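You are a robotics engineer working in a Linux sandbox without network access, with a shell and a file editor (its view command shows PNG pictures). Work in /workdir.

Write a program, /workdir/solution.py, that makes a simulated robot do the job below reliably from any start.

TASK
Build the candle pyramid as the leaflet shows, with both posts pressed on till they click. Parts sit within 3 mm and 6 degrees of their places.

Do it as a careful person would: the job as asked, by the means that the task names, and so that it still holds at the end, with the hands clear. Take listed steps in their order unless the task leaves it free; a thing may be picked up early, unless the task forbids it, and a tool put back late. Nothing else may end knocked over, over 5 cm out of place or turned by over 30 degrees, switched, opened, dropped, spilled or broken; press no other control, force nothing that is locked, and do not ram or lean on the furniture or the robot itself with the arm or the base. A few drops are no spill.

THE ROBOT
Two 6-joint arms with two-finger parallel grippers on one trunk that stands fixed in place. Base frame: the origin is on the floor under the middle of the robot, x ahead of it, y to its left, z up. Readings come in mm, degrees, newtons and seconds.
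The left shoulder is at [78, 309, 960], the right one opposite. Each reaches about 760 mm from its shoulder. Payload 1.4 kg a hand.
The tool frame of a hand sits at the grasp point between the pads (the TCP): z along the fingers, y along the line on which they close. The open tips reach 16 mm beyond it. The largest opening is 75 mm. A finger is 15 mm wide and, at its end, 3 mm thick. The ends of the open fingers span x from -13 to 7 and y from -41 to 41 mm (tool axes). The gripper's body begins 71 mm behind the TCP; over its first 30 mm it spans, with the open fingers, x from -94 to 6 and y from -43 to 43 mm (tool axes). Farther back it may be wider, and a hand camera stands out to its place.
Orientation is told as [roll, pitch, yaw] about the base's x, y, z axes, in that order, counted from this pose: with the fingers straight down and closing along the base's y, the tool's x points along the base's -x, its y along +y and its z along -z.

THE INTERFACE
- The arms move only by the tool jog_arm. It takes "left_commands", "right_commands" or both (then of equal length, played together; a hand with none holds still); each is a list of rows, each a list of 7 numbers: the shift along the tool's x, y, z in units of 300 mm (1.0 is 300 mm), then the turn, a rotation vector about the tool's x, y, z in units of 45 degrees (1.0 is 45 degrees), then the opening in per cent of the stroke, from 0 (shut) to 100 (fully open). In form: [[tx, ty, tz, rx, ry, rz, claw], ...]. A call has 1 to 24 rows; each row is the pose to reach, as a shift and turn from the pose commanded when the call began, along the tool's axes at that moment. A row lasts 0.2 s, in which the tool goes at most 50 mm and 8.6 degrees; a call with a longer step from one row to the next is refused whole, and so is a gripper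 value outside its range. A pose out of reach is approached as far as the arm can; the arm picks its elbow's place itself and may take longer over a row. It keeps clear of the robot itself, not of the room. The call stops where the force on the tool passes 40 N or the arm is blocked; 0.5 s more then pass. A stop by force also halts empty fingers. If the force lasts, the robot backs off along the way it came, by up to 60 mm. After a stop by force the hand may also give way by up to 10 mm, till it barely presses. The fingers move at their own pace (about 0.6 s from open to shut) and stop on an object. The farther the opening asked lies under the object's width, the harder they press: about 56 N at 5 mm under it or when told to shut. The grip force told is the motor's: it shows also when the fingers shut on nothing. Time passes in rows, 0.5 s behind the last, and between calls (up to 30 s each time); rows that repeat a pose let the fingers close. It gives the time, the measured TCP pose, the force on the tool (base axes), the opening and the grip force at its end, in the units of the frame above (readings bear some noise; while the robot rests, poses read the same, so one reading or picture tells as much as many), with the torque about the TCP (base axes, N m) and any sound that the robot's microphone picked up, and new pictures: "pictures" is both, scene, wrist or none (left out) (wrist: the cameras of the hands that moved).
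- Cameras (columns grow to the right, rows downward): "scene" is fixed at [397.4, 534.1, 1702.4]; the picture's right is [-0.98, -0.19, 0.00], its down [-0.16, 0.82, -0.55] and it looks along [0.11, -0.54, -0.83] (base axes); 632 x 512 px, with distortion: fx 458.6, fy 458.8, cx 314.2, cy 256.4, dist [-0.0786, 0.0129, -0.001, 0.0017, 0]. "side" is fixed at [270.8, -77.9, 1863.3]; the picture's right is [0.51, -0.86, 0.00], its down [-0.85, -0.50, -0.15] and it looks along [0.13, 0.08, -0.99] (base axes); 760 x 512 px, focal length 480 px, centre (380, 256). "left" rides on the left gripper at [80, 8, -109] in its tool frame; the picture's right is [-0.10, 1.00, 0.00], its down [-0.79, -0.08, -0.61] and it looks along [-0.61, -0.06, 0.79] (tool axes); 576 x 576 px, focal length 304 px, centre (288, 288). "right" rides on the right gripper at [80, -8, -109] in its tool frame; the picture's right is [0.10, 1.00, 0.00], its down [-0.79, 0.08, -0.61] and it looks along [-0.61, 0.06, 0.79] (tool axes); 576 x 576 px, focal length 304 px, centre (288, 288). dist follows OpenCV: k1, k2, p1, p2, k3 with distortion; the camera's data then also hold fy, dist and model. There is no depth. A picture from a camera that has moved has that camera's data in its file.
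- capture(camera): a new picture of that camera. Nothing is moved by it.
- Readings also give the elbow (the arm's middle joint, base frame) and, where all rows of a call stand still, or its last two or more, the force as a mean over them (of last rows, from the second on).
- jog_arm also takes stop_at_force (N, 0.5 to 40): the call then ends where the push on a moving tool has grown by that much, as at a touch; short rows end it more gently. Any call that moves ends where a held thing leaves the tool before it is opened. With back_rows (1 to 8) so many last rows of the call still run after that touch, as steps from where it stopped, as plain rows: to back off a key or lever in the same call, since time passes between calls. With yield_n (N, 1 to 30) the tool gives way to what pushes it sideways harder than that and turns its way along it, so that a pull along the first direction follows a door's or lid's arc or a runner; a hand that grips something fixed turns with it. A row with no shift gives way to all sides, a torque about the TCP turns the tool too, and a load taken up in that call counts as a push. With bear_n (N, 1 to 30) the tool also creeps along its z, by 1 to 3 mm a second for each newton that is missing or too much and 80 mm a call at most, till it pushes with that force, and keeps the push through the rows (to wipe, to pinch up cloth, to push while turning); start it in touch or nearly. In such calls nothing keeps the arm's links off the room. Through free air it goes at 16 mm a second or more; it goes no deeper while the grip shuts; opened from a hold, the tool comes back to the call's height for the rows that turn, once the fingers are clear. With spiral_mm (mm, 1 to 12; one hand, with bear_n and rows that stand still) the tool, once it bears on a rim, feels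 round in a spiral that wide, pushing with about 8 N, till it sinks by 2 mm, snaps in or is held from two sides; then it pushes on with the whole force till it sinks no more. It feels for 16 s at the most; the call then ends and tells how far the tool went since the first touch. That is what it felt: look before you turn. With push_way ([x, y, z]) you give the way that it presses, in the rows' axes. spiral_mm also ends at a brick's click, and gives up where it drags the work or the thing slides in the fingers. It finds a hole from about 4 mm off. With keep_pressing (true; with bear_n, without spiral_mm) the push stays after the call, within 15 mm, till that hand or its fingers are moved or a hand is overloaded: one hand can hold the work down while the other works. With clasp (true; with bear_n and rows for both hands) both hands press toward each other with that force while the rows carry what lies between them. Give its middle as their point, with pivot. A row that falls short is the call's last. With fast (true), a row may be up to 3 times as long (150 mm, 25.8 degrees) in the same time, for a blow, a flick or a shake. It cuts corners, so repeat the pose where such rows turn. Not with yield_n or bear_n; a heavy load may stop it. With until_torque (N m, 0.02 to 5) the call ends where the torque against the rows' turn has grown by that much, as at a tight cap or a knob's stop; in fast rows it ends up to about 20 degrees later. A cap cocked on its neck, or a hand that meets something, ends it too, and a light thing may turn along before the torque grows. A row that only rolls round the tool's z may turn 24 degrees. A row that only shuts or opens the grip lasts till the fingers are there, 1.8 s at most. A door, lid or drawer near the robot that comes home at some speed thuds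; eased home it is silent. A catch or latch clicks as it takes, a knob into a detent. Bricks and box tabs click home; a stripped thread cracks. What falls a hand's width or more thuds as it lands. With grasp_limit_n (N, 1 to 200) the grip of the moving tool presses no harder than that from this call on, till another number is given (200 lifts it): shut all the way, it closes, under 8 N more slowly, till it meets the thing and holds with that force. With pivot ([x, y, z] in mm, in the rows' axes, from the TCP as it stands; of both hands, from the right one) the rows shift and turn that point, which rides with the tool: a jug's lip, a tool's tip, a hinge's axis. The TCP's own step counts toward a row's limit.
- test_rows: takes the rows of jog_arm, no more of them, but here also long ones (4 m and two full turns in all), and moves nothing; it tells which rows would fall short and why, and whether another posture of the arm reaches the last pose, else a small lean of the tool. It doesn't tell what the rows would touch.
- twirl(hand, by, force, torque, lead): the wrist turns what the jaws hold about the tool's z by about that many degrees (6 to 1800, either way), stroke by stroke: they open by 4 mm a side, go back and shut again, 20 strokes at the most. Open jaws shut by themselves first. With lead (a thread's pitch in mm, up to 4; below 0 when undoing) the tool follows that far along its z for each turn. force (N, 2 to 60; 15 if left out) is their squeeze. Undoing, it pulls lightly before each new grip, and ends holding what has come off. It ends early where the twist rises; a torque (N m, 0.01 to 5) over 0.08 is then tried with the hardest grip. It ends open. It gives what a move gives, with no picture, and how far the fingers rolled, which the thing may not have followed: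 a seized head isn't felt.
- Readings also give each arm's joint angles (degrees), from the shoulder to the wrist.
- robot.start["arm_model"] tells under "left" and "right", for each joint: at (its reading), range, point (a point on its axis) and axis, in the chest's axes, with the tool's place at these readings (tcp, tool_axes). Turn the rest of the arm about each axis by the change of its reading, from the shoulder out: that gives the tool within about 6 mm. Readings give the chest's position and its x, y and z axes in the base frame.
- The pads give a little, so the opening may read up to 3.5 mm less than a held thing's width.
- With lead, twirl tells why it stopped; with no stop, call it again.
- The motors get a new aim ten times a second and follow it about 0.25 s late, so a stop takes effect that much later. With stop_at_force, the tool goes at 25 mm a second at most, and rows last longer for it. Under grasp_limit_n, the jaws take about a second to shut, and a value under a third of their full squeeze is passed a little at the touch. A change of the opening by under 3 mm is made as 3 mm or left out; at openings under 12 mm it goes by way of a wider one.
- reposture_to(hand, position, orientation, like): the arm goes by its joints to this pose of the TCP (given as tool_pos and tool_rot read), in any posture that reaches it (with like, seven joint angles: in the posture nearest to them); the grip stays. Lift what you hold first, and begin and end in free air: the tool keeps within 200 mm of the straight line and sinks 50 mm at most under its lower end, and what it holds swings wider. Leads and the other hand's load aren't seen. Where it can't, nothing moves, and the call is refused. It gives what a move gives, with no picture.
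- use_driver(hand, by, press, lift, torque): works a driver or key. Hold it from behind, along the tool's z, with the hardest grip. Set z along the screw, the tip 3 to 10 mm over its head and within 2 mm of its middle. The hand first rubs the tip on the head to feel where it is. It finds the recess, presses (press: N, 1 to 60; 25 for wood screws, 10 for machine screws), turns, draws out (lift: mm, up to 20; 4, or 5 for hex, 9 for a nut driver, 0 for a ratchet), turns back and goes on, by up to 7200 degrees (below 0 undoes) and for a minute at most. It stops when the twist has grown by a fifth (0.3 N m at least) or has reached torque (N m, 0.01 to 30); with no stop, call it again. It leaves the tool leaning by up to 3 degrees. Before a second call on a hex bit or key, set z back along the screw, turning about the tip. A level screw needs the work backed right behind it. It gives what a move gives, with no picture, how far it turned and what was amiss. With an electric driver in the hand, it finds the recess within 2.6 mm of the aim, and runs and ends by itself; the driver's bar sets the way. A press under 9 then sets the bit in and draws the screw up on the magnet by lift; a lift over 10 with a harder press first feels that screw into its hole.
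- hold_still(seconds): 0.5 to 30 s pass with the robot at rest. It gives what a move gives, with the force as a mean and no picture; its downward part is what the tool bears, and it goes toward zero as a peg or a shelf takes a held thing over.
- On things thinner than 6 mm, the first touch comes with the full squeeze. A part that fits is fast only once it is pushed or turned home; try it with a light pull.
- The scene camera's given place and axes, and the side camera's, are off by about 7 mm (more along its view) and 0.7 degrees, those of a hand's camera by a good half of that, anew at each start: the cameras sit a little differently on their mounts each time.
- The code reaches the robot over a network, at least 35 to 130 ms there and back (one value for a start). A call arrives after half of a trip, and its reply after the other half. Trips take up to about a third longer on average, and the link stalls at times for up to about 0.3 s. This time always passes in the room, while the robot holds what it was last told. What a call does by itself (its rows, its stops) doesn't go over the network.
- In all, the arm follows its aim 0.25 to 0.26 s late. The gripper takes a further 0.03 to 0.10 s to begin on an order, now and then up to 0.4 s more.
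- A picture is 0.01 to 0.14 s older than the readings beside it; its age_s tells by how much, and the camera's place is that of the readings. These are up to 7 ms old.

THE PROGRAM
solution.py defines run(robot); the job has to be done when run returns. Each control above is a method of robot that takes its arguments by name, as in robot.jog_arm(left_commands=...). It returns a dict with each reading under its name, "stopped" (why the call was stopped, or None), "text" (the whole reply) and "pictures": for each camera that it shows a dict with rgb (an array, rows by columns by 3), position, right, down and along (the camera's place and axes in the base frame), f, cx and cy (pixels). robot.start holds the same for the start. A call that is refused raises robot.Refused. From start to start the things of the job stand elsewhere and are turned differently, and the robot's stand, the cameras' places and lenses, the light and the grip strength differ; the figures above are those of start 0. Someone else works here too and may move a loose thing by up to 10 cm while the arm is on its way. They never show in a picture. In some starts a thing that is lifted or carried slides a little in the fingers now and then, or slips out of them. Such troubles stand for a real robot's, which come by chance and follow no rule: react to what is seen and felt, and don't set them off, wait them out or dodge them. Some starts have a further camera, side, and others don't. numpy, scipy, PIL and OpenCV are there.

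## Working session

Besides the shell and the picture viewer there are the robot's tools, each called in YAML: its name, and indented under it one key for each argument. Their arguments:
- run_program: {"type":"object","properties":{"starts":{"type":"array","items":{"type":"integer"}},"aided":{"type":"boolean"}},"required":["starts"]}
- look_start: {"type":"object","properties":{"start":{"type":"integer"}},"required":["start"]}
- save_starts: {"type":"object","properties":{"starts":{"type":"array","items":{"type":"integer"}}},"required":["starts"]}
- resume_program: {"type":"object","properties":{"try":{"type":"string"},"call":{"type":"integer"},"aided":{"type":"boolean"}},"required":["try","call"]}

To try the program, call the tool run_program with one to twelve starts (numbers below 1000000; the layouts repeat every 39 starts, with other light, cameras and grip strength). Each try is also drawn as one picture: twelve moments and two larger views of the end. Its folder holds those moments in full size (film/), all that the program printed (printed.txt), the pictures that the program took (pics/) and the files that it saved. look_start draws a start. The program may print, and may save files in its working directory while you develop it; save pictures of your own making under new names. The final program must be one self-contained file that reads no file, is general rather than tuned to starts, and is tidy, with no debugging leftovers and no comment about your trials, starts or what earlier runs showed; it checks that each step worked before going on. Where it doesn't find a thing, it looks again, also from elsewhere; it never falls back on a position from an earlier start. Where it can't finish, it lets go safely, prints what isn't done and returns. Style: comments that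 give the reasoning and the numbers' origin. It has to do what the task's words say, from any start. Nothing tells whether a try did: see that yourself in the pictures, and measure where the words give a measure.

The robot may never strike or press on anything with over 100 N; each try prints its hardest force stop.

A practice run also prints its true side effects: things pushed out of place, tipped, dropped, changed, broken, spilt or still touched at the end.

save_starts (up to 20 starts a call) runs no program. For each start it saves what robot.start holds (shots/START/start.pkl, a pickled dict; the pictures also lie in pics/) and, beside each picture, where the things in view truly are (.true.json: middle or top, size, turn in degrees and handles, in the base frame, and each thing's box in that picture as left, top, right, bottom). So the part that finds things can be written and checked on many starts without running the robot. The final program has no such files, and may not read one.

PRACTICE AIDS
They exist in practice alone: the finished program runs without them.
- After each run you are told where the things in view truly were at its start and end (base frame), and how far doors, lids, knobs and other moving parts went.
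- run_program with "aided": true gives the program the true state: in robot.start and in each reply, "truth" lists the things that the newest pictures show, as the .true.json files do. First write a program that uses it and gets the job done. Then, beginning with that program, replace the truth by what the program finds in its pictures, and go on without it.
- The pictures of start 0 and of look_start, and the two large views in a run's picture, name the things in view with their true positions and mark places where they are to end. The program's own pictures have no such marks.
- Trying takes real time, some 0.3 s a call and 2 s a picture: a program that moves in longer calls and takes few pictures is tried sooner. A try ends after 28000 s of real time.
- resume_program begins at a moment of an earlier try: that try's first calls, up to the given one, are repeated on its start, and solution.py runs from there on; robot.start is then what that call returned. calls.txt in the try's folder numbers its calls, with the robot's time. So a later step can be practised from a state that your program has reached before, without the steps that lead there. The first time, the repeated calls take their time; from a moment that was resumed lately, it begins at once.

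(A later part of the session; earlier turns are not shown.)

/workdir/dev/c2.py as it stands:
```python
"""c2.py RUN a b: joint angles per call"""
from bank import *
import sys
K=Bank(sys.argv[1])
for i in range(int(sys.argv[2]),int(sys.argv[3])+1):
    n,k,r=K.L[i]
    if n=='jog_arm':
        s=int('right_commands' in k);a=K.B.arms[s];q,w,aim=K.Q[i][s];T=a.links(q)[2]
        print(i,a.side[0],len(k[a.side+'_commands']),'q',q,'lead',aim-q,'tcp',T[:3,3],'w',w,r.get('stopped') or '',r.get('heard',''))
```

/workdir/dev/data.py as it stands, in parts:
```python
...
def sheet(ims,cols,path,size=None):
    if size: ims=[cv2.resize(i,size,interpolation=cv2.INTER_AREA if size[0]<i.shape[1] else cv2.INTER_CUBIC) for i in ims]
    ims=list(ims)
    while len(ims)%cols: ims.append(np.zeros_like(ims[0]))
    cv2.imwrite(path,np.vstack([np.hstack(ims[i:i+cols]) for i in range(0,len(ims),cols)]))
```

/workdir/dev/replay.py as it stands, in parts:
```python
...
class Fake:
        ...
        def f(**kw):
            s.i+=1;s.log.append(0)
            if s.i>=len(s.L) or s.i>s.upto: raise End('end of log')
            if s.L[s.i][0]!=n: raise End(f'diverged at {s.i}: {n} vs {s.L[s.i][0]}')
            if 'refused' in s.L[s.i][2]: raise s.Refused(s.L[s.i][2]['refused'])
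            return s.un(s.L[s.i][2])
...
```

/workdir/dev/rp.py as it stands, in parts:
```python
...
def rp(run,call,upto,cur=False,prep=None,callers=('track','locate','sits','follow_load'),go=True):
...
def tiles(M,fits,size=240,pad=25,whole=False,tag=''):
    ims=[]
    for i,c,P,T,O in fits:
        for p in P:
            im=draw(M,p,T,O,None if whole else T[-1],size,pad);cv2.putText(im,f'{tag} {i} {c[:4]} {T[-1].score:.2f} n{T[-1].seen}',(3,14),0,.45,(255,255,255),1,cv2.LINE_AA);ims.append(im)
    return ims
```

View /workdir/v/x.png

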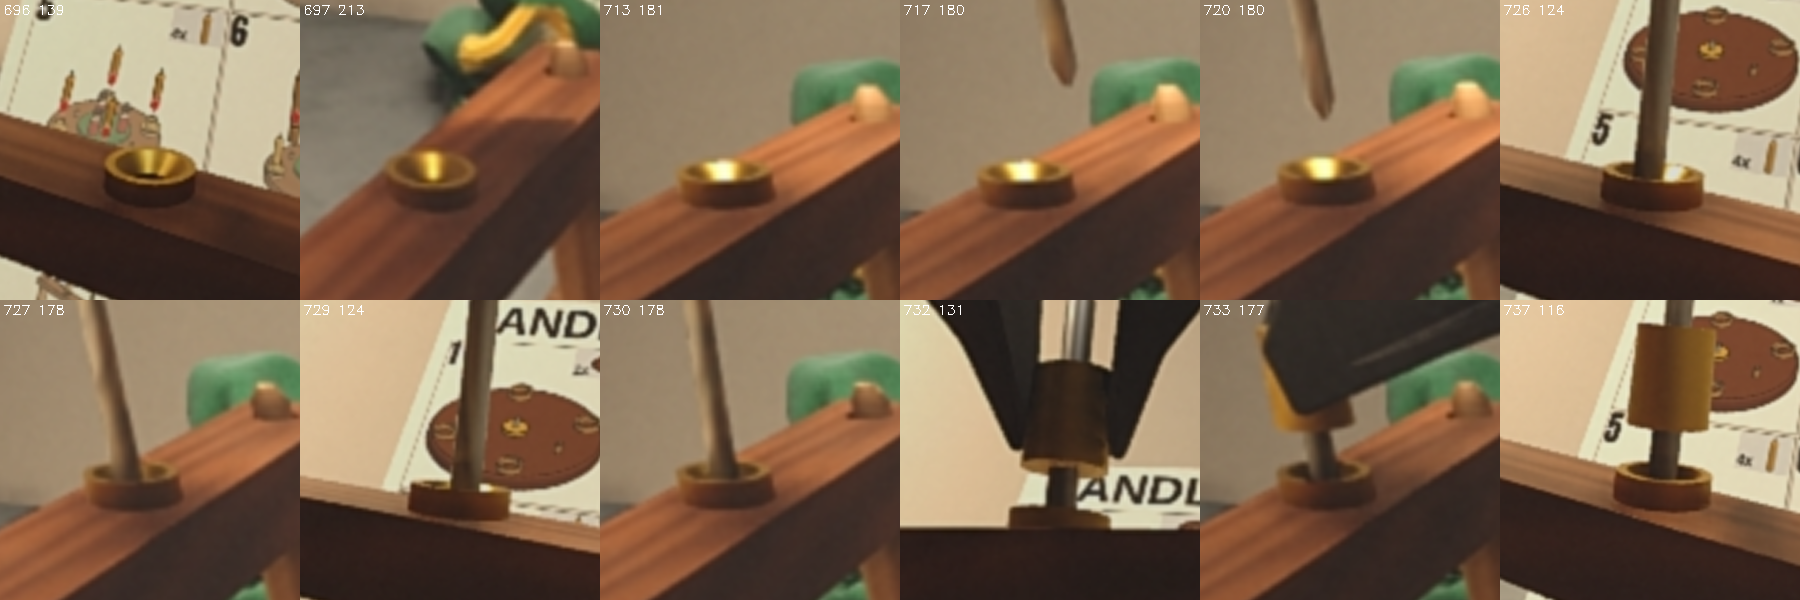

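```bash
cd /workdir; awk '$1>=849 && $1<=1020' runs/034_start169/trace.txt | grep -v " stock \| turn \| sits" | cut -c1-100 | head -90; echo; awk '$1>=853 && $1<=1080' runs/034_start162/trace.txt | grep -v " stock \| turn \| sits\| load" | cut -c1-100 | head -90
```

```text
849   track 0.44
849 == spindle call 849
849 plan spindle [463.4 -377.9 838.3] 1.38 0.75
849   right tilt 32.00 
856   locate [-0.9 -1.4 0.1] 0.65
859   locate [-0.6 1.8 -0.1] 0.68
860   at [-1.5 0.5 -1.3 -0.8 0.6 -0.4]
861   width 13.10 13.60
868   load 0.71 [-2.6 0.1 2.6 -0.1 1.0 0.1]
868   track 0.54 0.70 [-0.6 -0.4 0.8 -0.1 0.2 -0.0]
868   look [-19.2 -5.8 163.4 0.5 1.1 0.8]
872   load 0.69 [-1.0 0.1 1.5 0.0 0.4 -0.0]
872   track 0.52 0.70 [-0.5 -0.6 1.0 -0.1 0.1 0.0]
872   look [-11.6 -0.6 156.3 0.4 0.5 0.9]
875   load 0.68 [-0.5 0.1 0.6 0.0 1.1 -0.1]
875   track 0.56 0.68 [-0.0 0.0 -0.0 -0.0 0.0 0.0]
875   look [-7.9 -3.0 148.4 -1.3 1.5 0.5]
876   mouth [-5.5 -3.7 0.3 -1.9 1.6 0.2]
877   sunk [-3.5 -2.7 -0.2 -1.7 1.5 0.2]
878   again [22.0 19.0 -3.6 0.2 -0.6 0.3]
879   relaxed [23.3 19.9 -3.4 0.3 -0.8 0.3]
881   load 0.61 [1.4 -0.1 1.7 -0.5 11.1 0.5]
881   track 0.51 0.72 [-3.3 -3.3 1.3 -0.9 0.8 -0.0]
881   look [-4.0 -3.3 140.5 -7.7 8.6 0.0]
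884   load 0.67 [0.1 -0.0 -0.2 0.0 0.5 -0.0]
884   track 0.50 0.68 [0.1 0.0 2.0 -0.1 0.1 -0.0]
884   look [-4.6 -5.0 159.0 -8.2 8.8 0.3]
888   load 0.72 [-1.2 -0.1 -0.5 -0.0 -1.3 0.0]
888   track 0.53 0.73 [0.5 0.5 0.5 0.1 -0.1 -0.0]
888   look [-13.6 -1.5 148.1 0.9 0.6 0.6]
891   load 0.70 [-0.1 0.0 1.0 -0.0 0.4 0.0]
891   track 0.56 0.70 [-0.2 -0.2 -0.1 -0.1 0.1 0.0]
891   look [-9.1 -0.8 140.1 -0.2 1.3 0.2]
892   mouth [-3.9 -4.4 -1.1 -0.7 0.3 -0.9]
893   sunk [-2.2 -4.1 -2.9 -0.8 0.3 -0.9]
894   again [17.5 15.5 -4.7 0.7 -1.0 -0.5]
895   relaxed [18.7 15.6 -5.3 0.7 -1.0 -0.5]
897   load 0.75 [-2.2 0.0 -3.7 0.2 11.2 -0.3]
897   track 0.46 0.75 [-0.2 -0.3 -0.2 -0.0 -0.0 0.0]
897   look [-3.5 -8.3 142.8 -7.3 6.9 -0.6]
900   load 0.71 [1.6 -0.1 1.2 -0.0 0.1 0.0]
900   track 0.46 0.70 [-0.0 -0.1 -0.2 -0.1 0.0 0.0]
900   look [-4.8 -9.3 153.8 -7.7 7.4 -0.7]
904   load 0.73 [-0.9 -0.0 0.8 -0.0 -1.0 0.1]
904   track 0.47 0.73 [0.2 0.2 -0.1 0.0 -0.1 0.0]
904   look [-12.6 -2.0 146.3 0.2 0.4 1.0]
907   load 0.72 [-0.5 0.0 -0.6 0.0 0.4 -0.0]
907   track 0.46 0.72 [0.4 0.4 0.2 0.1 -0.1 0.0]
907   look [-8.9 -4.0 142.7 -0.8 0.7 0.3]
908   mouth [-3.6 -0.6 -0.3 -0.4 0.2 0.1]
909   sunk [-1.1 3.0 -0.4 -0.1 0.0 0.2]
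910   again [15.1 14.3 -2.7 0.6 -1.0 0.0]
911   relaxed [15.4 14.2 -2.4 0.6 -0.9 0.1]
913   load 0.68 [12.1 0.4 2.2 -0.4 10.4 0.6]
913   track 0.42 0.69 [0.3 0.5 -0.1 0.2 -0.1 -0.0]
913   look [-9.7 -6.0 130.0 -6.0 7.2 0.1]
916   load 0.51 [-6.4 -0.3 0.0 -0.1 -2.2 0.2]
916   track 0.41 0.60 [-2.8 -2.7 -0.2 -1.1 1.2 -0.0]
916   look [-7.9 -0.9 175.6 -5.6 7.3 0.3]
920   load 0.65 [-0.3 0.0 1.4 -0.0 -0.7 0.0]
920   track 0.44 0.65 [-0.7 -0.9 -0.5 -0.3 0.1 0.1]
920   look [-12.4 -3.7 145.5 -0.0 0.9 0.7]
923   load 0.66 [-0.2 0.1 0.0 0.0 0.5 -0.1]
923   track 0.45 0.67 [-0.4 -0.4 -0.0 -0.1 0.1 0.0]
923   look [-7.3 -6.7 141.5 -1.0 1.1 -0.3]
924   mouth [-3.4 -2.6 -6.0 -1.0 1.3 -0.2]
925   sunk [-2.8 -2.2 -5.7 -0.9 1.2 -0.2]
926   again [10.3 9.8 -9.5 -0.1 0.4 -0.0]
927   relaxed [11.8 9.7 -9.8 -0.1 0.4 -0.2]
929   load 0.70 [-4.9 0.1 -5.2 -0.0 7.0 -0.2]
929   track 0.43 0.70 [0.9 1.0 -0.2 0.4 -0.3 -0.0]
929   look [-4.0 -5.6 139.4 -4.7 5.1 -0.2]
932   load 0.65 [-1.6 -0.1 0.7 0.0 0.4 0.0]
932   track 0.44 0.65 [-0.1 -0.1 0.1 -0.0 0.0 0.0]
932   look [-3.8 -5.0 152.4 -5.2 5.6 -0.1]
936   load 0.67 [-2.6 -0.1 2.3 -0.0 -1.2 0.2]
936   track 0.44 0.67 [-1.8 -2.1 -0.4 -0.6 0.4 0.0]
936   look [-9.6 -0.8 143.8 -0.8 0.9 1.3]
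939   load 0.71 [2.5 0.1 -4.0 0.0 1.5 -0.4]
939   track 0.44 0.72 [0.7 0.9 0.3 0.3 -0.2 -0.0]
939   look [-7.6 -6.0 141.9 -1.6 1.0 0.6]
940   mouth [-1.0 0.8 -0.9 -0.9 0.3 0.7]
941   sunk [1.6 3.4 -0.5 -0.7 0.1 0.9]
942   again [11.6 10.8 -2.7 -0.2 -0.3 0.7]
943   relaxed [12.0 12.3 -2.9 -0.2 -0.3 0.9]
945   load 0.69 [-3.2 -0.3 0.3 -0.1 8.8 0.6]
945   track 0.43 0.68 [-0.7 -0.8 -0.2 -0.2 0.1 0.0]
945   look [-5.8 -2.7 143.6 -6.1 6.8 0.8]
948   load 0.61 [1.9 0.1 -2.8 0.0 1.3 -0.3]
948   track 0.43 0.61 [0.6 0.6 0.1 0.2 -0.2 0.0]

853   track 0.54
853 == spindle call 853
853 plan spindle [546.2 -386.3 838.9] 0.46 1.39
853   right tilt 40.00 
859   locate [0.7 -0.5 0.7] 0.63
862   locate [0.4 1.3 -0.1] 0.68
863   at [-0.8 0.8 -2.3 -0.2 1.2 -0.2]
864   width 13.00 13.60
871   track 0.50 0.71 [0.5 0.4 0.1 0.2 -0.2 -0.0]
871   look [-15.1 5.2 175.0 2.5 -0.2 1.2]
875   track 0.53 0.73 [0.3 0.2 -0.1 0.0 -0.0 -0.0]
875   look [-16.3 -1.9 148.6 0.2 1.4 0.2]
878   track 0.52 0.73 [0.0 0.0 -0.0 -0.0 0.0 0.0]
878   look [-9.2 -2.7 141.0 -0.6 1.4 -0.5]
879   mouth [-7.4 -3.8 -1.6 -0.9 1.0 -0.6]
880   sunk [-7.8 -3.6 -3.8 -0.8 1.3 -0.6]
881   relaxed [-8.4 -3.6 -3.9 -0.9 1.4 -0.6]
883   track 0.51 0.69 [0.1 0.1 -0.0 0.0 -0.0 -0.0]
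883   look [-7.8 -5.3 138.8 -0.9 1.3 -0.7]
886   track 0.49 0.69 [0.2 0.1 -0.1 -0.0 0.0 -0.0]
886   look [-7.4 -5.3 155.5 -0.7 1.2 -0.9]
890   track 0.53 0.70 [0.2 0.2 -0.1 0.0 -0.0 0.0]
890   look [-14.7 -1.4 151.1 0.1 0.9 0.6]
893   track 0.51 0.68 [-0.1 -0.1 0.1 0.1 -0.1 -0.0]
893   look [-7.7 -3.4 145.2 -0.5 0.4 -0.1]
894   mouth [-6.8 -4.4 -2.4 -1.0 0.7 -0.2]
895   sunk [-6.6 -4.2 -4.1 -0.9 0.9 -0.2]
896   relaxed [-6.7 -4.3 -4.1 -1.0 1.0 -0.3]
898   track 0.50 0.70 [0.1 0.1 0.0 0.0 -0.0 0.0]
898   look [-7.6 -6.3 139.5 -1.2 1.2 -0.3]
901   track 0.50 0.69 [0.3 0.2 -0.0 0.0 -0.1 0.0]
901   look [-7.5 -6.7 156.0 -1.1 1.2 -0.4]
905   track 0.53 0.71 [-0.0 -0.0 -0.0 -0.0 0.0 0.0]
905   look [-15.5 -1.5 148.2 -0.3 1.6 0.7]
908   track 0.52 0.70 [-0.1 -0.1 0.1 0.0 -0.0 -0.0]
908   look [-9.1 -3.4 142.1 -0.7 1.2 0.1]
909   mouth [-8.4 -2.5 -1.7 -0.8 1.2 0.0]
910   sunk [-9.6 -1.4 -4.1 -0.9 1.6 0.2]
911   relaxed [-9.4 -1.5 -4.1 -0.8 1.6 0.2]
913   track 0.53 0.72 [-0.0 -0.0 0.0 -0.0 0.0 0.0]
913   look [-9.7 -3.7 139.3 -1.0 1.6 -0.1]
916   track 0.48 0.70 [0.2 0.1 -0.1 0.0 -0.0 -0.0]
916   look [-8.5 -3.3 155.9 -1.0 1.7 -0.1]
920   track 0.52 0.71 [0.2 0.1 -0.1 0.0 -0.0 0.0]
920   look [-17.8 -2.2 147.1 -0.1 1.8 0.7]
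923   track 0.50 0.70 [0.1 0.1 0.0 0.0 -0.1 -0.0]
923   look [-6.5 -2.2 146.8 -0.2 0.4 -0.0]
924   mouth [-0.7 -0.9 -1.1 -0.6 0.2 -0.3]
925   sunk [-1.1 0.2 -8.1 -1.0 0.9 -0.3]
926   again [-0.9 -1.2 -23.9 -2.1 2.4 -0.5]
927   relaxed [-1.4 -0.3 -23.9 -2.1 2.5 -0.4]
930   track 0.55 0.63 [-0.7 -0.5 -0.1 -0.2 0.3 0.0]
930   look [-2.5 -0.4 38.3 -0.4 1.0 -0.1]
933   track 0.54 0.63 [-0.2 -0.1 0.0 -0.0 0.0 -0.0]
933   look [-0.3 0.5 31.9 0.3 -0.1 -0.1]
936   track 0.56 0.59 [-0.2 -0.1 -0.1 -0.1 0.2 0.0]
936   look [3.3 1.4 1.1 0.5 -0.6 0.2]
941   track 0.53
941 == fan call 941
941 plan fan [534.7 248.4 770.8] 0.28 1.19
941   left tilt 36.00 
946   locate [2.6 1.4 -0.6] 0.61
949   locate [-0.3 -0.5 -0.4] 0.46
950   at [-0.9 0.8 -1.8 0.2 0.3 0.0]
951   width 16.90 17.20
958   track 0.45 0.49 [-0.8 0.6 0.2 0.5 0.8 -0.0]
958   look [-10.1 -3.1 53.9 -2.1 0.8 -0.3]
962   track 0.35 0.49 [-0.2 0.2 0.1 0.0 -0.0 0.0]
962   look [-11.5 3.0 28.5 -0.3 0.7 -1.0]
965 HITCH the pyramid is not where it was
999   track 0.57
1007   track 0.51
1007 == fan call 1007
1007 plan fan [288.3 -26.8 994.0] 5.73 1.74
1007   left tilt 36.00 
1014   track 0.50 0.37 [-0.4 0.9 0.3 0.2 0.3 -0.0]
1014   look [-13.4 3.0 45.6 -3.7 0.4 -0.6]
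1018   track 0.46 0.46 [0.0 -0.1 0.1 -0.7 -0.1 0.0]
1018   look [-7.9 4.9 38.2 1.2 0.9 -0.7]
1021   track 0.42 0.46 [-0.1 0.2 0.0 0.1 0.0 -0.0]
1021   look [-3.6 2.8 24.9 1.6 1.6 -0.6]
1022   mouth [-0.6 -0.8 1.4 1.4 1.8 -0.7]
1023   sunk [-0.0 -2.8 0.2 1.2 1.9 -1.0]
1024   again [2.8 -3.2 -1.1 1.2 1.5 -0.8]
1025   again [4.2 -3.0 -0.7 1.3 1.5 -0.7]
1026   relaxed [3.5 -4.5 2.9 1.0 1.2 -0.8]
1028 HITCH the pyramid is not where it was
1062   track 0.58
1070   track 0.52
1070 == fan call 1070
```

```bash
cd /workdir/dev; python c2.py 034_start162 866 927 | grep " r " | cut -c1-120; echo; python c2.py 034_start169 864 895 | grep " r " | cut -c1-120
```

```text
866 r 15 q [20.9  2.6 76.8 60.6 89.1 -0.4] lead [ 0.4 -1.3 -1.4  0.9  0.6  0.5] tcp [ 411.3 -169.6 1103.2] w 13.0  
867 r 10 q [35.  17.3 56.5 59.1 88.9 -0. ] lead [ 0.4  0.9 -1.3  0.4 -0.7  0.1] tcp [ 436.7  -44.5 1126.5] w 13.0  
872 r 5 q [35.  16.  61.  57.4 89.3 -0.3] lead [-0.4 -1.8  0.6 -1.5  0.6 -0.6] tcp [ 434.1  -47.8 1112.6] w 13.0  
873 r 4 q [34.9 17.4 61.8 56.3 90.  -0.4] lead [ 0.1  0.9 -1.2 -1.2  0.8  0.1] tcp [ 440.6  -46.2 1100.5] w 13.0  
876 r 4 q [35.  18.5 61.8 55.5 91.  -0.3] lead [-0.1  0.5 -0.5 -1.5  0.7  0. ] tcp [ 446.5  -44.7 1093.2] w 13.0  
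879 r 4 q [35.  18.6 61.7 55.4 91.5 -0.4] lead [-0.1 -0.2 -0.4 -2.6  0.9  0.1] tcp [ 448.2  -45.3 1093.3] w 13.0  
880 r 4 q [34.9 18.7 62.  55.2 91.3 -0.3] lead [ 0.1  1.6 -0.7  0.2  0.2 -0.1] tcp [ 448.7  -45.3 1091. ] w 13.0  
881 r 1 q [35.  18.9 61.7 55.5 91.3 -0.3] lead [-0.1 -0.3 -0.1 -0.3 -0.   0. ] tcp [ 448.5  -44.9 1090.9] w 13.0  
884 r 6 q [34.8 20.6 55.4 59.5 91.1 -0.4] lead [ 0.1  1.3 -1.7  1.5  0.2  0.1] tcp [ 449.2  -45.2 1107.1] w 13.0  
887 r 6 q [35.  15.4 61.9 56.9 88.9 -1. ] lead [-0.3 -1.5  0.5 -1.5 -0.8 -0.7] tcp [ 432.   -47.9 1112.9] w 13.0  
888 r 4 q [35.  16.6 62.5 55.7 89.8 -1.1] lead [ 0.   1.1 -1.1 -1.1  0.8  0.1] tcp [ 439.4  -46.4 1102.7] w 13.0  
891 r 4 q [35.  17.7 62.4 54.9 90.8 -1.1] lead [ 0.1  0.9 -0.4 -1.4  0.7  0.1] tcp [ 446.1  -45.5 1097.1] w 13.0  
894 r 4 q [35.  18.2 62.5 54.8 91.2 -1.1] lead [ 0.   1.  -0.5 -2.4  0.9  0.1] tcp [ 448.1  -45.5 1092.7] w 13.0  
895 r 4 q [34.9 18.3 62.7 54.6 91.1 -1. ] lead [ 0.1  1.4 -0.6  0.2  0.1 -0. ] tcp [ 448.8  -45.4 1091. ] w 13.0  
896 r 1 q [34.9 18.7 62.2 54.9 91.1 -1. ] lead [-0.  -0.5  0.1 -0.4 -0.1 -0.1] tcp [ 449.1  -45.2 1091. ] w 13.0  
899 r 6 q [34.7 20.5 55.8 59.2 90.9 -1.1] lead [ 0.2  1.1 -1.5  1.3  0.1  0. ] tcp [ 450.   -45.8 1106.6] w 13.0  
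902 r 6 q [35.  15.3 62.3 56.2 88.7 -1.1] lead [-0.3 -2.   1.2 -1.8 -0.9 -0.7] tcp [ 433.4  -46.6 1112.5] w 13.0  
903 r 4 q [35.  17.2 62.5 55.4 89.7 -1.1] lead [-0.   0.4 -0.6 -1.7  0.8  0. ] tcp [ 441.3  -44.8 1098.9] w 13.0  
906 r 4 q [34.9 18.  62.6 54.5 90.5 -1.1] lead [ 0.1  1.  -0.6 -1.5  0.9  0.1] tcp [ 447.9  -44.5 1094.2] w 13.0  
909 r 4 q [34.9 18.2 62.6 54.5 90.7 -1.1] lead [-0.   1.1 -0.4 -2.6  1.3 -0. ] tcp [ 448.2  -44.3 1093.3] w 13.0  
910 r 4 q [35.  18.5 62.6 54.5 90.5 -1. ] lead [-0.   1.3 -0.4 -0.   0.2 -0. ] tcp [ 448.2  -43.1 1090.9] w 13.0  
911 r 1 q [34.9 18.5 62.4 54.6 90.3 -1.1] lead [ 0.1 -0.2 -0.3 -0.1  0.1  0. ] tcp [ 448.6  -43.3 1090.9] w 13.0  
914 r 6 q [34.9 20.7 55.7 58.9 90.3 -1.1] lead [ 0.   0.8 -1.2  1.3  0.1  0. ] tcp [ 449.5  -42.3 1106.6] w 13.0  
917 r 7 q [34.9 14.5 63.6 55.2 88.5 -1.1] lead [-0.8 -1.9  1.1 -1.7 -0.9 -0.8] tcp [ 432.7  -47.1 1113.3] w 13.0  
918 r 4 q [34.8 16.1 64.4 54.3 89.2 -1.3] lead [ 0.2  0.6 -1.2 -1.5  1.1  0.2] tcp [ 439.8  -46.4 1097.9] w 13.0  
921 r 4 q [34.8 16.6 64.3 52.9 90.3 -1.3] lead [-0.1  1.  -0.4 -1.   0.8  0.1] tcp [ 447.1  -44.8 1097.6] w 13.0  
924 r 4 q [34.8 17.4 64.6 51.8 91.  -1.2] lead [-0.   1.  -0.6 -1.   0.7  0.1] tcp [ 452.3  -43.4 1091.8] w 13.0  
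925 r 4 q [34.9 18.4 64.6 51.7 91.  -1.1] lead [-0.1  0.8 -0.4  0.1  0.  -0.1] tcp [ 454.   -41.2 1084.8] w 13.0  
926 r 4 q [34.8 20.3 64.8 51.4 91.1 -1. ] lead [ 0.1  0.9 -0.6 -1.2  0.9 -0.1] tcp [ 458.7  -39.4 1069.1] w 13.0  
927 r 1 q [34.9 20.5 64.6 51.6 91.  -1. ] lead [-0.1 -0.3 -0.2 -0.1  0.  -0. ] tcp [ 458.4  -38.4 1069. ] w 13.0  

864 r 9 q [39.2 10.6 63.2 72.4 87.1 -4.9] lead [ 0.7  1.  -1.8 -0.8  0.3 -0.8] tcp [ 353.   -56.6 1118.6] w 12.8  
869 r 4 q [39.5  9.  65.3 70.8 86.5 -5.1] lead [ 0.5 -1.8  1.7 -2.1 -0.7 -0.6] tcp [ 349.5  -55.3 1119.5] w 12.8  
870 r 4 q [39.4 10.2 65.9 69.1 87.4 -5.1] lead [ 0.1  1.3 -0.9 -0.5  0.7 -0. ] tcp [ 358.3  -52.3 1112. ] w 12.8  
873 r 4 q [39.4 11.4 65.9 68.6 88.1 -5. ] lead [ 0.   1.2 -0.5 -1.   0.7 -0.1] tcp [ 363.8  -50.5 1104.6] w 12.8  
876 r 4 q [39.5 12.4 65.7 68.3 88.7 -5. ] lead [-0.1  1.3 -0.4 -2.1  0.7 -0.1] tcp [ 367.6  -48.9 1099.3] w 13.0  
877 r 4 q [39.4 12.5 65.8 67.9 88.6 -5.1] lead [ 0.1  2.  -0.5  0.4  0.1  0. ] tcp [ 369.3  -48.4 1098.8] w 12.8  
878 r 4 q [39.4 15.1 64.7 63.6 88.4 -5.1] lead [0.  2.6 0.7 2.2 0.2 0. ] tcp [ 388.6  -32.3 1095.2] w 13.0  
879 r 2 q [39.3 15.1 64.7 63.4 88.4 -5.1] lead [ 0.  -0.2 -0.4  0.2  0.  -0. ] tcp [ 389.5  -31.7 1095.3] w 13.0  
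882 r 6 q [39.5 16.9 58.3 67.7 88.4 -5.1] lead [-0.2  1.3 -1.6  1.3  0.  -0. ] tcp [ 388.7  -30.5 1111.3] w 13.0  
885 r 22 q [39.1 -6.5 89.9 47.3 85.6 -4.8] lead [-0.6 -1.4  1.3 -2.2 -0.5  0.7] tcp [ 347.6  -56.5 1115.9] w 13.0  
886 r 4 q [39.1 -4.3 90.4 46.4 86.6 -4.5] lead [-0.   0.4 -0.9 -1.3  0.6 -0.2] tcp [ 355.6  -53.6 1100.8] w 13.0  
889 r 4 q [39.  -2.8 90.4 45.6 87.2 -4.5] lead [ 0.2  0.5 -0.4 -1.5  1.  -0. ] tcp [ 362.2  -51.6 1093.8] w 13.0  
892 r 4 q [39.2 -2.9 90.3 45.4 88.8 -4.5] lead [-0.2 -1.5 -0.3 -2.3  0.4 -0.2] tcp [ 364.8  -53.4 1095.2] w 13.0  
893 r 4 q [39.2 -2.6 90.5 45.  88.8 -4.6] lead [ 0.   1.6 -0.6  0.4 -0.   0.1] tcp [ 366.4  -52.8 1093.3] w 13.0  
894 r 4 q [39.3  0.1 89.4 41.2 88.4 -4.5] lead [-0.1  1.9  0.6  1.7 -0.9 -0.1] tcp [ 382.3  -37.7 1091.2] w 13.0  
895 r 2 q [39.2  0.4 89.3 41.1 88.3 -4.6] lead [ 0.1 -0.4 -0.3  0.1  0.1  0.1] tcp [ 383.5  -37.4 1090.5] w 12.8  
```

```bash
cd /workdir; for r in 158 162 169 172 174 178 180 193; do awk -v r=$r '/== /{k=$3} /mouth/{m=$3" "$4" "$5} /sunk/{s=$3" "$4" "$5} /relaxed/{gsub(/\[/,"",m);gsub(/\[/,"",s);printf "%s:%s(%s>%s) ",substr(k,1,4),($5<-4?"ok":"NO"),m,$5} END{print ""}' runs/034_start$r/trace.txt; done | cut -c1-1100
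```

```text
cup:ok(2.1 1.4 3.1>-7.8) cup:ok(-1.3 -1.4 -0.3>-9.0) cup:ok(3.1 -1.2 1.1>-8.2) cup:ok(1.5 -0.7 2.3>-7.9) turn:ok(-0.3 0.9 -0.7>-13.7) sing:ok(0.4 0.3 0.9>-9.5) sing:ok(-0.9 -1.1 -1.3>-9.1) sing:ok(0.2 0.7 2.1>-9.0) cand:ok(0.8 0.7 0.6>-13.4) cand:ok(2.1 -0.6 2.0>-13.5) cand:ok(-0.6 0.5 -0.2>-12.3) cand:ok(-2.1 2.5 0.4>-13.8) post:ok(-2.0 0.5 2.0>-13.5) post:ok(-0.4 -0.8 -1.0>-13.1) bar:ok(-0.9 2.6 3.8>-19.7) spin:ok(-1.8 -0.6 1.2>-21.1) fan:ok(0.2 0.3 0.4>-14.8) 
cup:ok(-1.3 0.5 0.6>-9.0) cup:ok(-1.6 -1.5 0.3>-8.0) cup:ok(0.5 -1.7 2.0>-8.3) cup:ok(0.2 -0.3 1.3>-8.7) turn:ok(0.4 0.1 1.4>-12.9) sing:ok(-0.2 -0.9 -0.2>-8.7) sing:ok(1.1 1.7 3.6>-8.6) sing:ok(0.3 -0.1 0.6>-8.5) cand:ok(1.5 -1.5 3.0>-13.1) cand:ok(1.6 -0.3 2.9>-12.8) cand:ok(0.8 -1.0 1.3>-12.7) cand:ok(-1.4 0.1 -0.0>-14.0) post:ok(-1.2 -0.9 0.7>-13.6) post:ok(0.8 0.8 1.9>-12.9) bar:ok(-2.1 -0.8 -1.2>-19.5) spin:NO(-7.4 -3.8 -1.6>-3.9) spin:ok(-6.8 -4.4 -2.4>-4.1) spin:ok(-8.4 -2.5 -1.7>-4.1) spin:ok(-0.7 -0.9 -1.1>-23.9) fan:NO(-0.6 -0.8 1.4>2.9) fan:ok(-1.4 0.3 -0.1>-14.0) 
cup:ok(-2.1 0.7 -0.7>-9.0) cup:ok(0.1 0.3 1.2>-8.0) cup:NO(1.6 -2.3 1.7>-0.8) cup:ok(-1.3 0.4 2.1>-8.3) cup:NO(1.0 -1.9 9.1>9.9) cup:NO(0.5 -2.2 7.8>8.6) cup:NO(1.5 -3.8 12.1>12.3) cup:NO(0.8 -2.4 9.8>10.5) cup:NO(1.3 -5.3 11.7>12.0) cup:NO(4.2 -5.4 11.4>11.3) cup:NO(-1.8 3.6 1.9>-1.2) cup:ok(-2.4 -0.2 2.3>-8.4) turn:ok(-0.9 -0.7 1.2>-13.8) sing:ok(0.3 -1.2 -0.8>-9.4) sing:ok(-0.7 -1.4 0.1>-9.6) sing:ok(0.7 -0.1 0.3>-9.0) cand:NO(-1.2 1.3 2.3>0.8) cand:ok(-0.4 -1.6 2.0>-12.4) cand:ok(-0.3 -1.0 -1.3>-13.5) cand:ok(1.3 -2.5 1.8>-14.7) cand:ok(0.5 -2.5 2.4>-14.4) post:ok(1.7 1.2 1.8>-13.3) post:ok(1.5 0.9 0.2>-13.3) bar:ok(1.0 0.3 -1.4>-19.0) spin:NO(-5.5 -3.7 0.3>-3.4) spin:ok(-3.9 -4.4 -1.1>-5.3) spin:NO(-3.6 -0.6 -0.3>-2.4) spin:ok(-3.4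 -2.6 -6.0>-9.8) spin:NO(-1.0 0.8 -0.9>-2.9) spin:NO(-4.3 1.3 -1.5>-2.4) spin:ok(-0.1 -2.2 0.2>-27.7) spin:ok(0.2 -1.4 -1.2>-25.2) fan:ok(-0.4 -1.1 1.4>-14.4) 
cup:ok(0.3 -1.0 0.5>-8.1) cup:ok(2.4 1.4 2.6>-8.6) cup:ok(-1.2 -2.3 1.6>-8.3) cup:ok(-0.1 1.6 1.3>-8.6) 
cup:ok(-0.2 0.4 1.7>-8.2) cup:ok(-1.3 0.4 1.6>-8.8) cup:ok(-0.4 -0.2 2.7>-9.1) cup:ok(0.9 0.1 1.1>-8.5) turn:ok(-0.2 -0.9 0.0>-14.3) sing:ok(-0.6 -0.9 2.9>-9.5) sing:ok(1.1 1.3 2.5>-9.2) sing:ok(-0.1 0.3 1.6>-9.6) cand:ok(-1.5 0.4 -0.8>-14.7) cand:ok(-1.9 1.3 1.2>-14.7) cand:ok(-1.8 -0.0 -2.0>-14.5) cand:ok(1.1 -0.4 2.6>-13.3) post:ok(1.7 0.8 3.8>-13.3) post:ok(0.6 0.9 0.9>-15.7) bar:ok(0.6 -0.8 1.9>-20.4) spin:ok(1.1 -0.4 3.8>-21.8) fan:ok(-2.5 1.0 -1.4>-14.9) 
cup:ok(-1.1 0.3 0.4>-9.1) cup:ok(-1.3 1.1 -0.7>-7.8) cup:ok(-0.5 -1.5 1.6>-8.2) cup:ok(-1.6 1.4 -0.6>-8.4) 
cup:ok(0.1 0.5 3.6>-8.9) cup:ok(0.4 0.2 0.9>-7.7) cup:ok(0.9 -1.7 0.8>-8.0) cup:ok(-0.9 0.5 -0.5>-8.3) turn:ok(0.7 0.5 2.4>-14.5) sing:ok(0.6 0.1 2.0>-10.2) sing:ok(0.4 0.3 2.4>-9.0) sing:ok(-1.4 0.6 1.2>-9.5) cand:ok(-0.5 -0.6 2.2>-13.7) cand:ok(-1.7 -0.0 1.3>-13.6) cand:ok(-0.5 0.7 0.8>-13.6) cand:ok(-0.3 2.4 0.5>-13.4) post:ok(1.6 1.5 4.7>-12.4) post:NO(-7.9 1.6 0.4>-0.4) post:ok(-11.9 -6.4 -6.6>-4.8) post:NO(-11.9 -6.1 -7.0>-3.8) post:ok(-11.8 -6.8 -6.3>-8.4) post:ok(-13.3 -7.6 -8.9>-7.9) post:ok(-12.8 -6.4 -10.5>-10.3) post:NO(-12.6 -4.3 -1.2>-3.6) post:NO(-6.1 0.6 0.7>-0.0) post:NO(-12.2 -4.5 -0.4>-1.0) post:ok(-12.8 -5.8 -7.9>-9.4) post:NO(-12.8 -4.6 -2.4>0.6) post:NO(-13.4 -3.5 -2.6>1.2) post:ok(-13.1 -3.8 -6.9>-6.7) post:NO(-7.6 2.2 0.9>0.3) post:ok(-13.8 -1.4 -1.9>-4.5) post:ok(-12.3 -6.6 -8.7>-4.9) post:ok(-14.0 0.7 -2.6>-4.7) post:ok(-14.3 -5.8 -12.7>-11.6) post:NO(-9.1 2.9 0.4>-0.3) post:NO(-12.5 -4.3 -2.4>-3.9) post:ok(-11.8 -6.2 -4.2>-4.6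) post:ok(-12.9 -6.3 -11.7>-13.1) post:ok(-14.3 -6.9 -13.6>-11.5) post:ok(-13.5 -7.7 -12.5>-9.8) 
cup:NO(-1.6 0.8 -2.3>-3.5) cup:NO(-2.2 0.9 -0.7>-2.7) cup:NO(-0.6 0.0 2.5>-2.6) cup:ok(-1.6 0.7 -0.1>-9.3) cup:NO(0.9 0.2 1.7>-1.9) cup:ok(-0.5 -0.7 0.8>-7.9) cup:ok(-0.4 -0.1 1.0>-8.9) cup:ok(0.9 -0.3 2.5>-8.7) turn:ok(-0.7 1.7 1.0>-14.6) sing:ok(1.0 0.1 2.5>-8.8) sing:ok(0.3 1.9 3.2>-8.4) sing:ok(0.4 0.7 3.6>-8.4) cand:ok(0.1 0.9 0.5>-15.0) cand:ok(0.2 1.0 3.8>-13.7) cand:ok(-0.0 1.1 0.0>-12.2) cand:ok(0.0 1.6 0.8>-13.7) post:ok(0.0 -0.9 -0.5>-12.4) post:ok(-0.8 -0.7 0.3>-11.9) bar:ok(-0.3 0.1 -2.1>-19.1) spin:ok(-2.5 -0.1 -1.2>-28.7) fan:ok(-1.2 1.4 -0.9>-15.4) 
```

```bash
cd /workdir/dev; cat > r14.py <<'E'
from rp import *
ims=[]
for a,cs in ((941,(962,965)),(1007,(1028,))):
    M=rp('034_start162',a,cs[-1])
    for c in cs:
        F=[f for f in M.FITS if f[0]==c and f[1]=='track'];print(c,[[(t.kind.name[:3],round(float(t.score),2),int(t.seen)) for t in f[3]] for f in F]);ims+=tiles(M,F[:1],size=480,whole=True)
sheet([ims[i] for i in (0,2,4,1,3,5)],3,'../v/x.png')
E
python r14.py
```

```text
962 [[('bas', 0.16, 5), ('pos', 0.17, 4), ('pos', 0.33, 21), ('spi', 0.0, 0), ('bar', 0.48, 40)], [('bas', 0.2, 5), ('pos', 0.13, 2), ('pos', 0.32, 20), ('spi', 0.0, 0), ('bar', 0.48, 39), ('fan', 0.49, 163)]]
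965 [[('bas', 0.14, 5), ('pos', 0.17, 4), ('pos', 0.4, 22), ('spi', 0.0, 0), ('bar', 0.45, 18)], [('bas', 0.14, 5), ('pos', 0.17, 4), ('pos', 0.4, 22), ('spi', 0.0, 0), ('bar', 0.45, 18)]]
1028 [[('bas', 0.0, 0), ('pos', 0.0, 0), ('pos', 0.0, 0), ('spi', 0.0, 0), ('bar', 0.15, 2)], [('bas', 0.0, 0), ('pos', 0.0, 0), ('pos', 0.0, 0), ('spi', 0.0, 0), ('bar', 0.15, 2)]]
```

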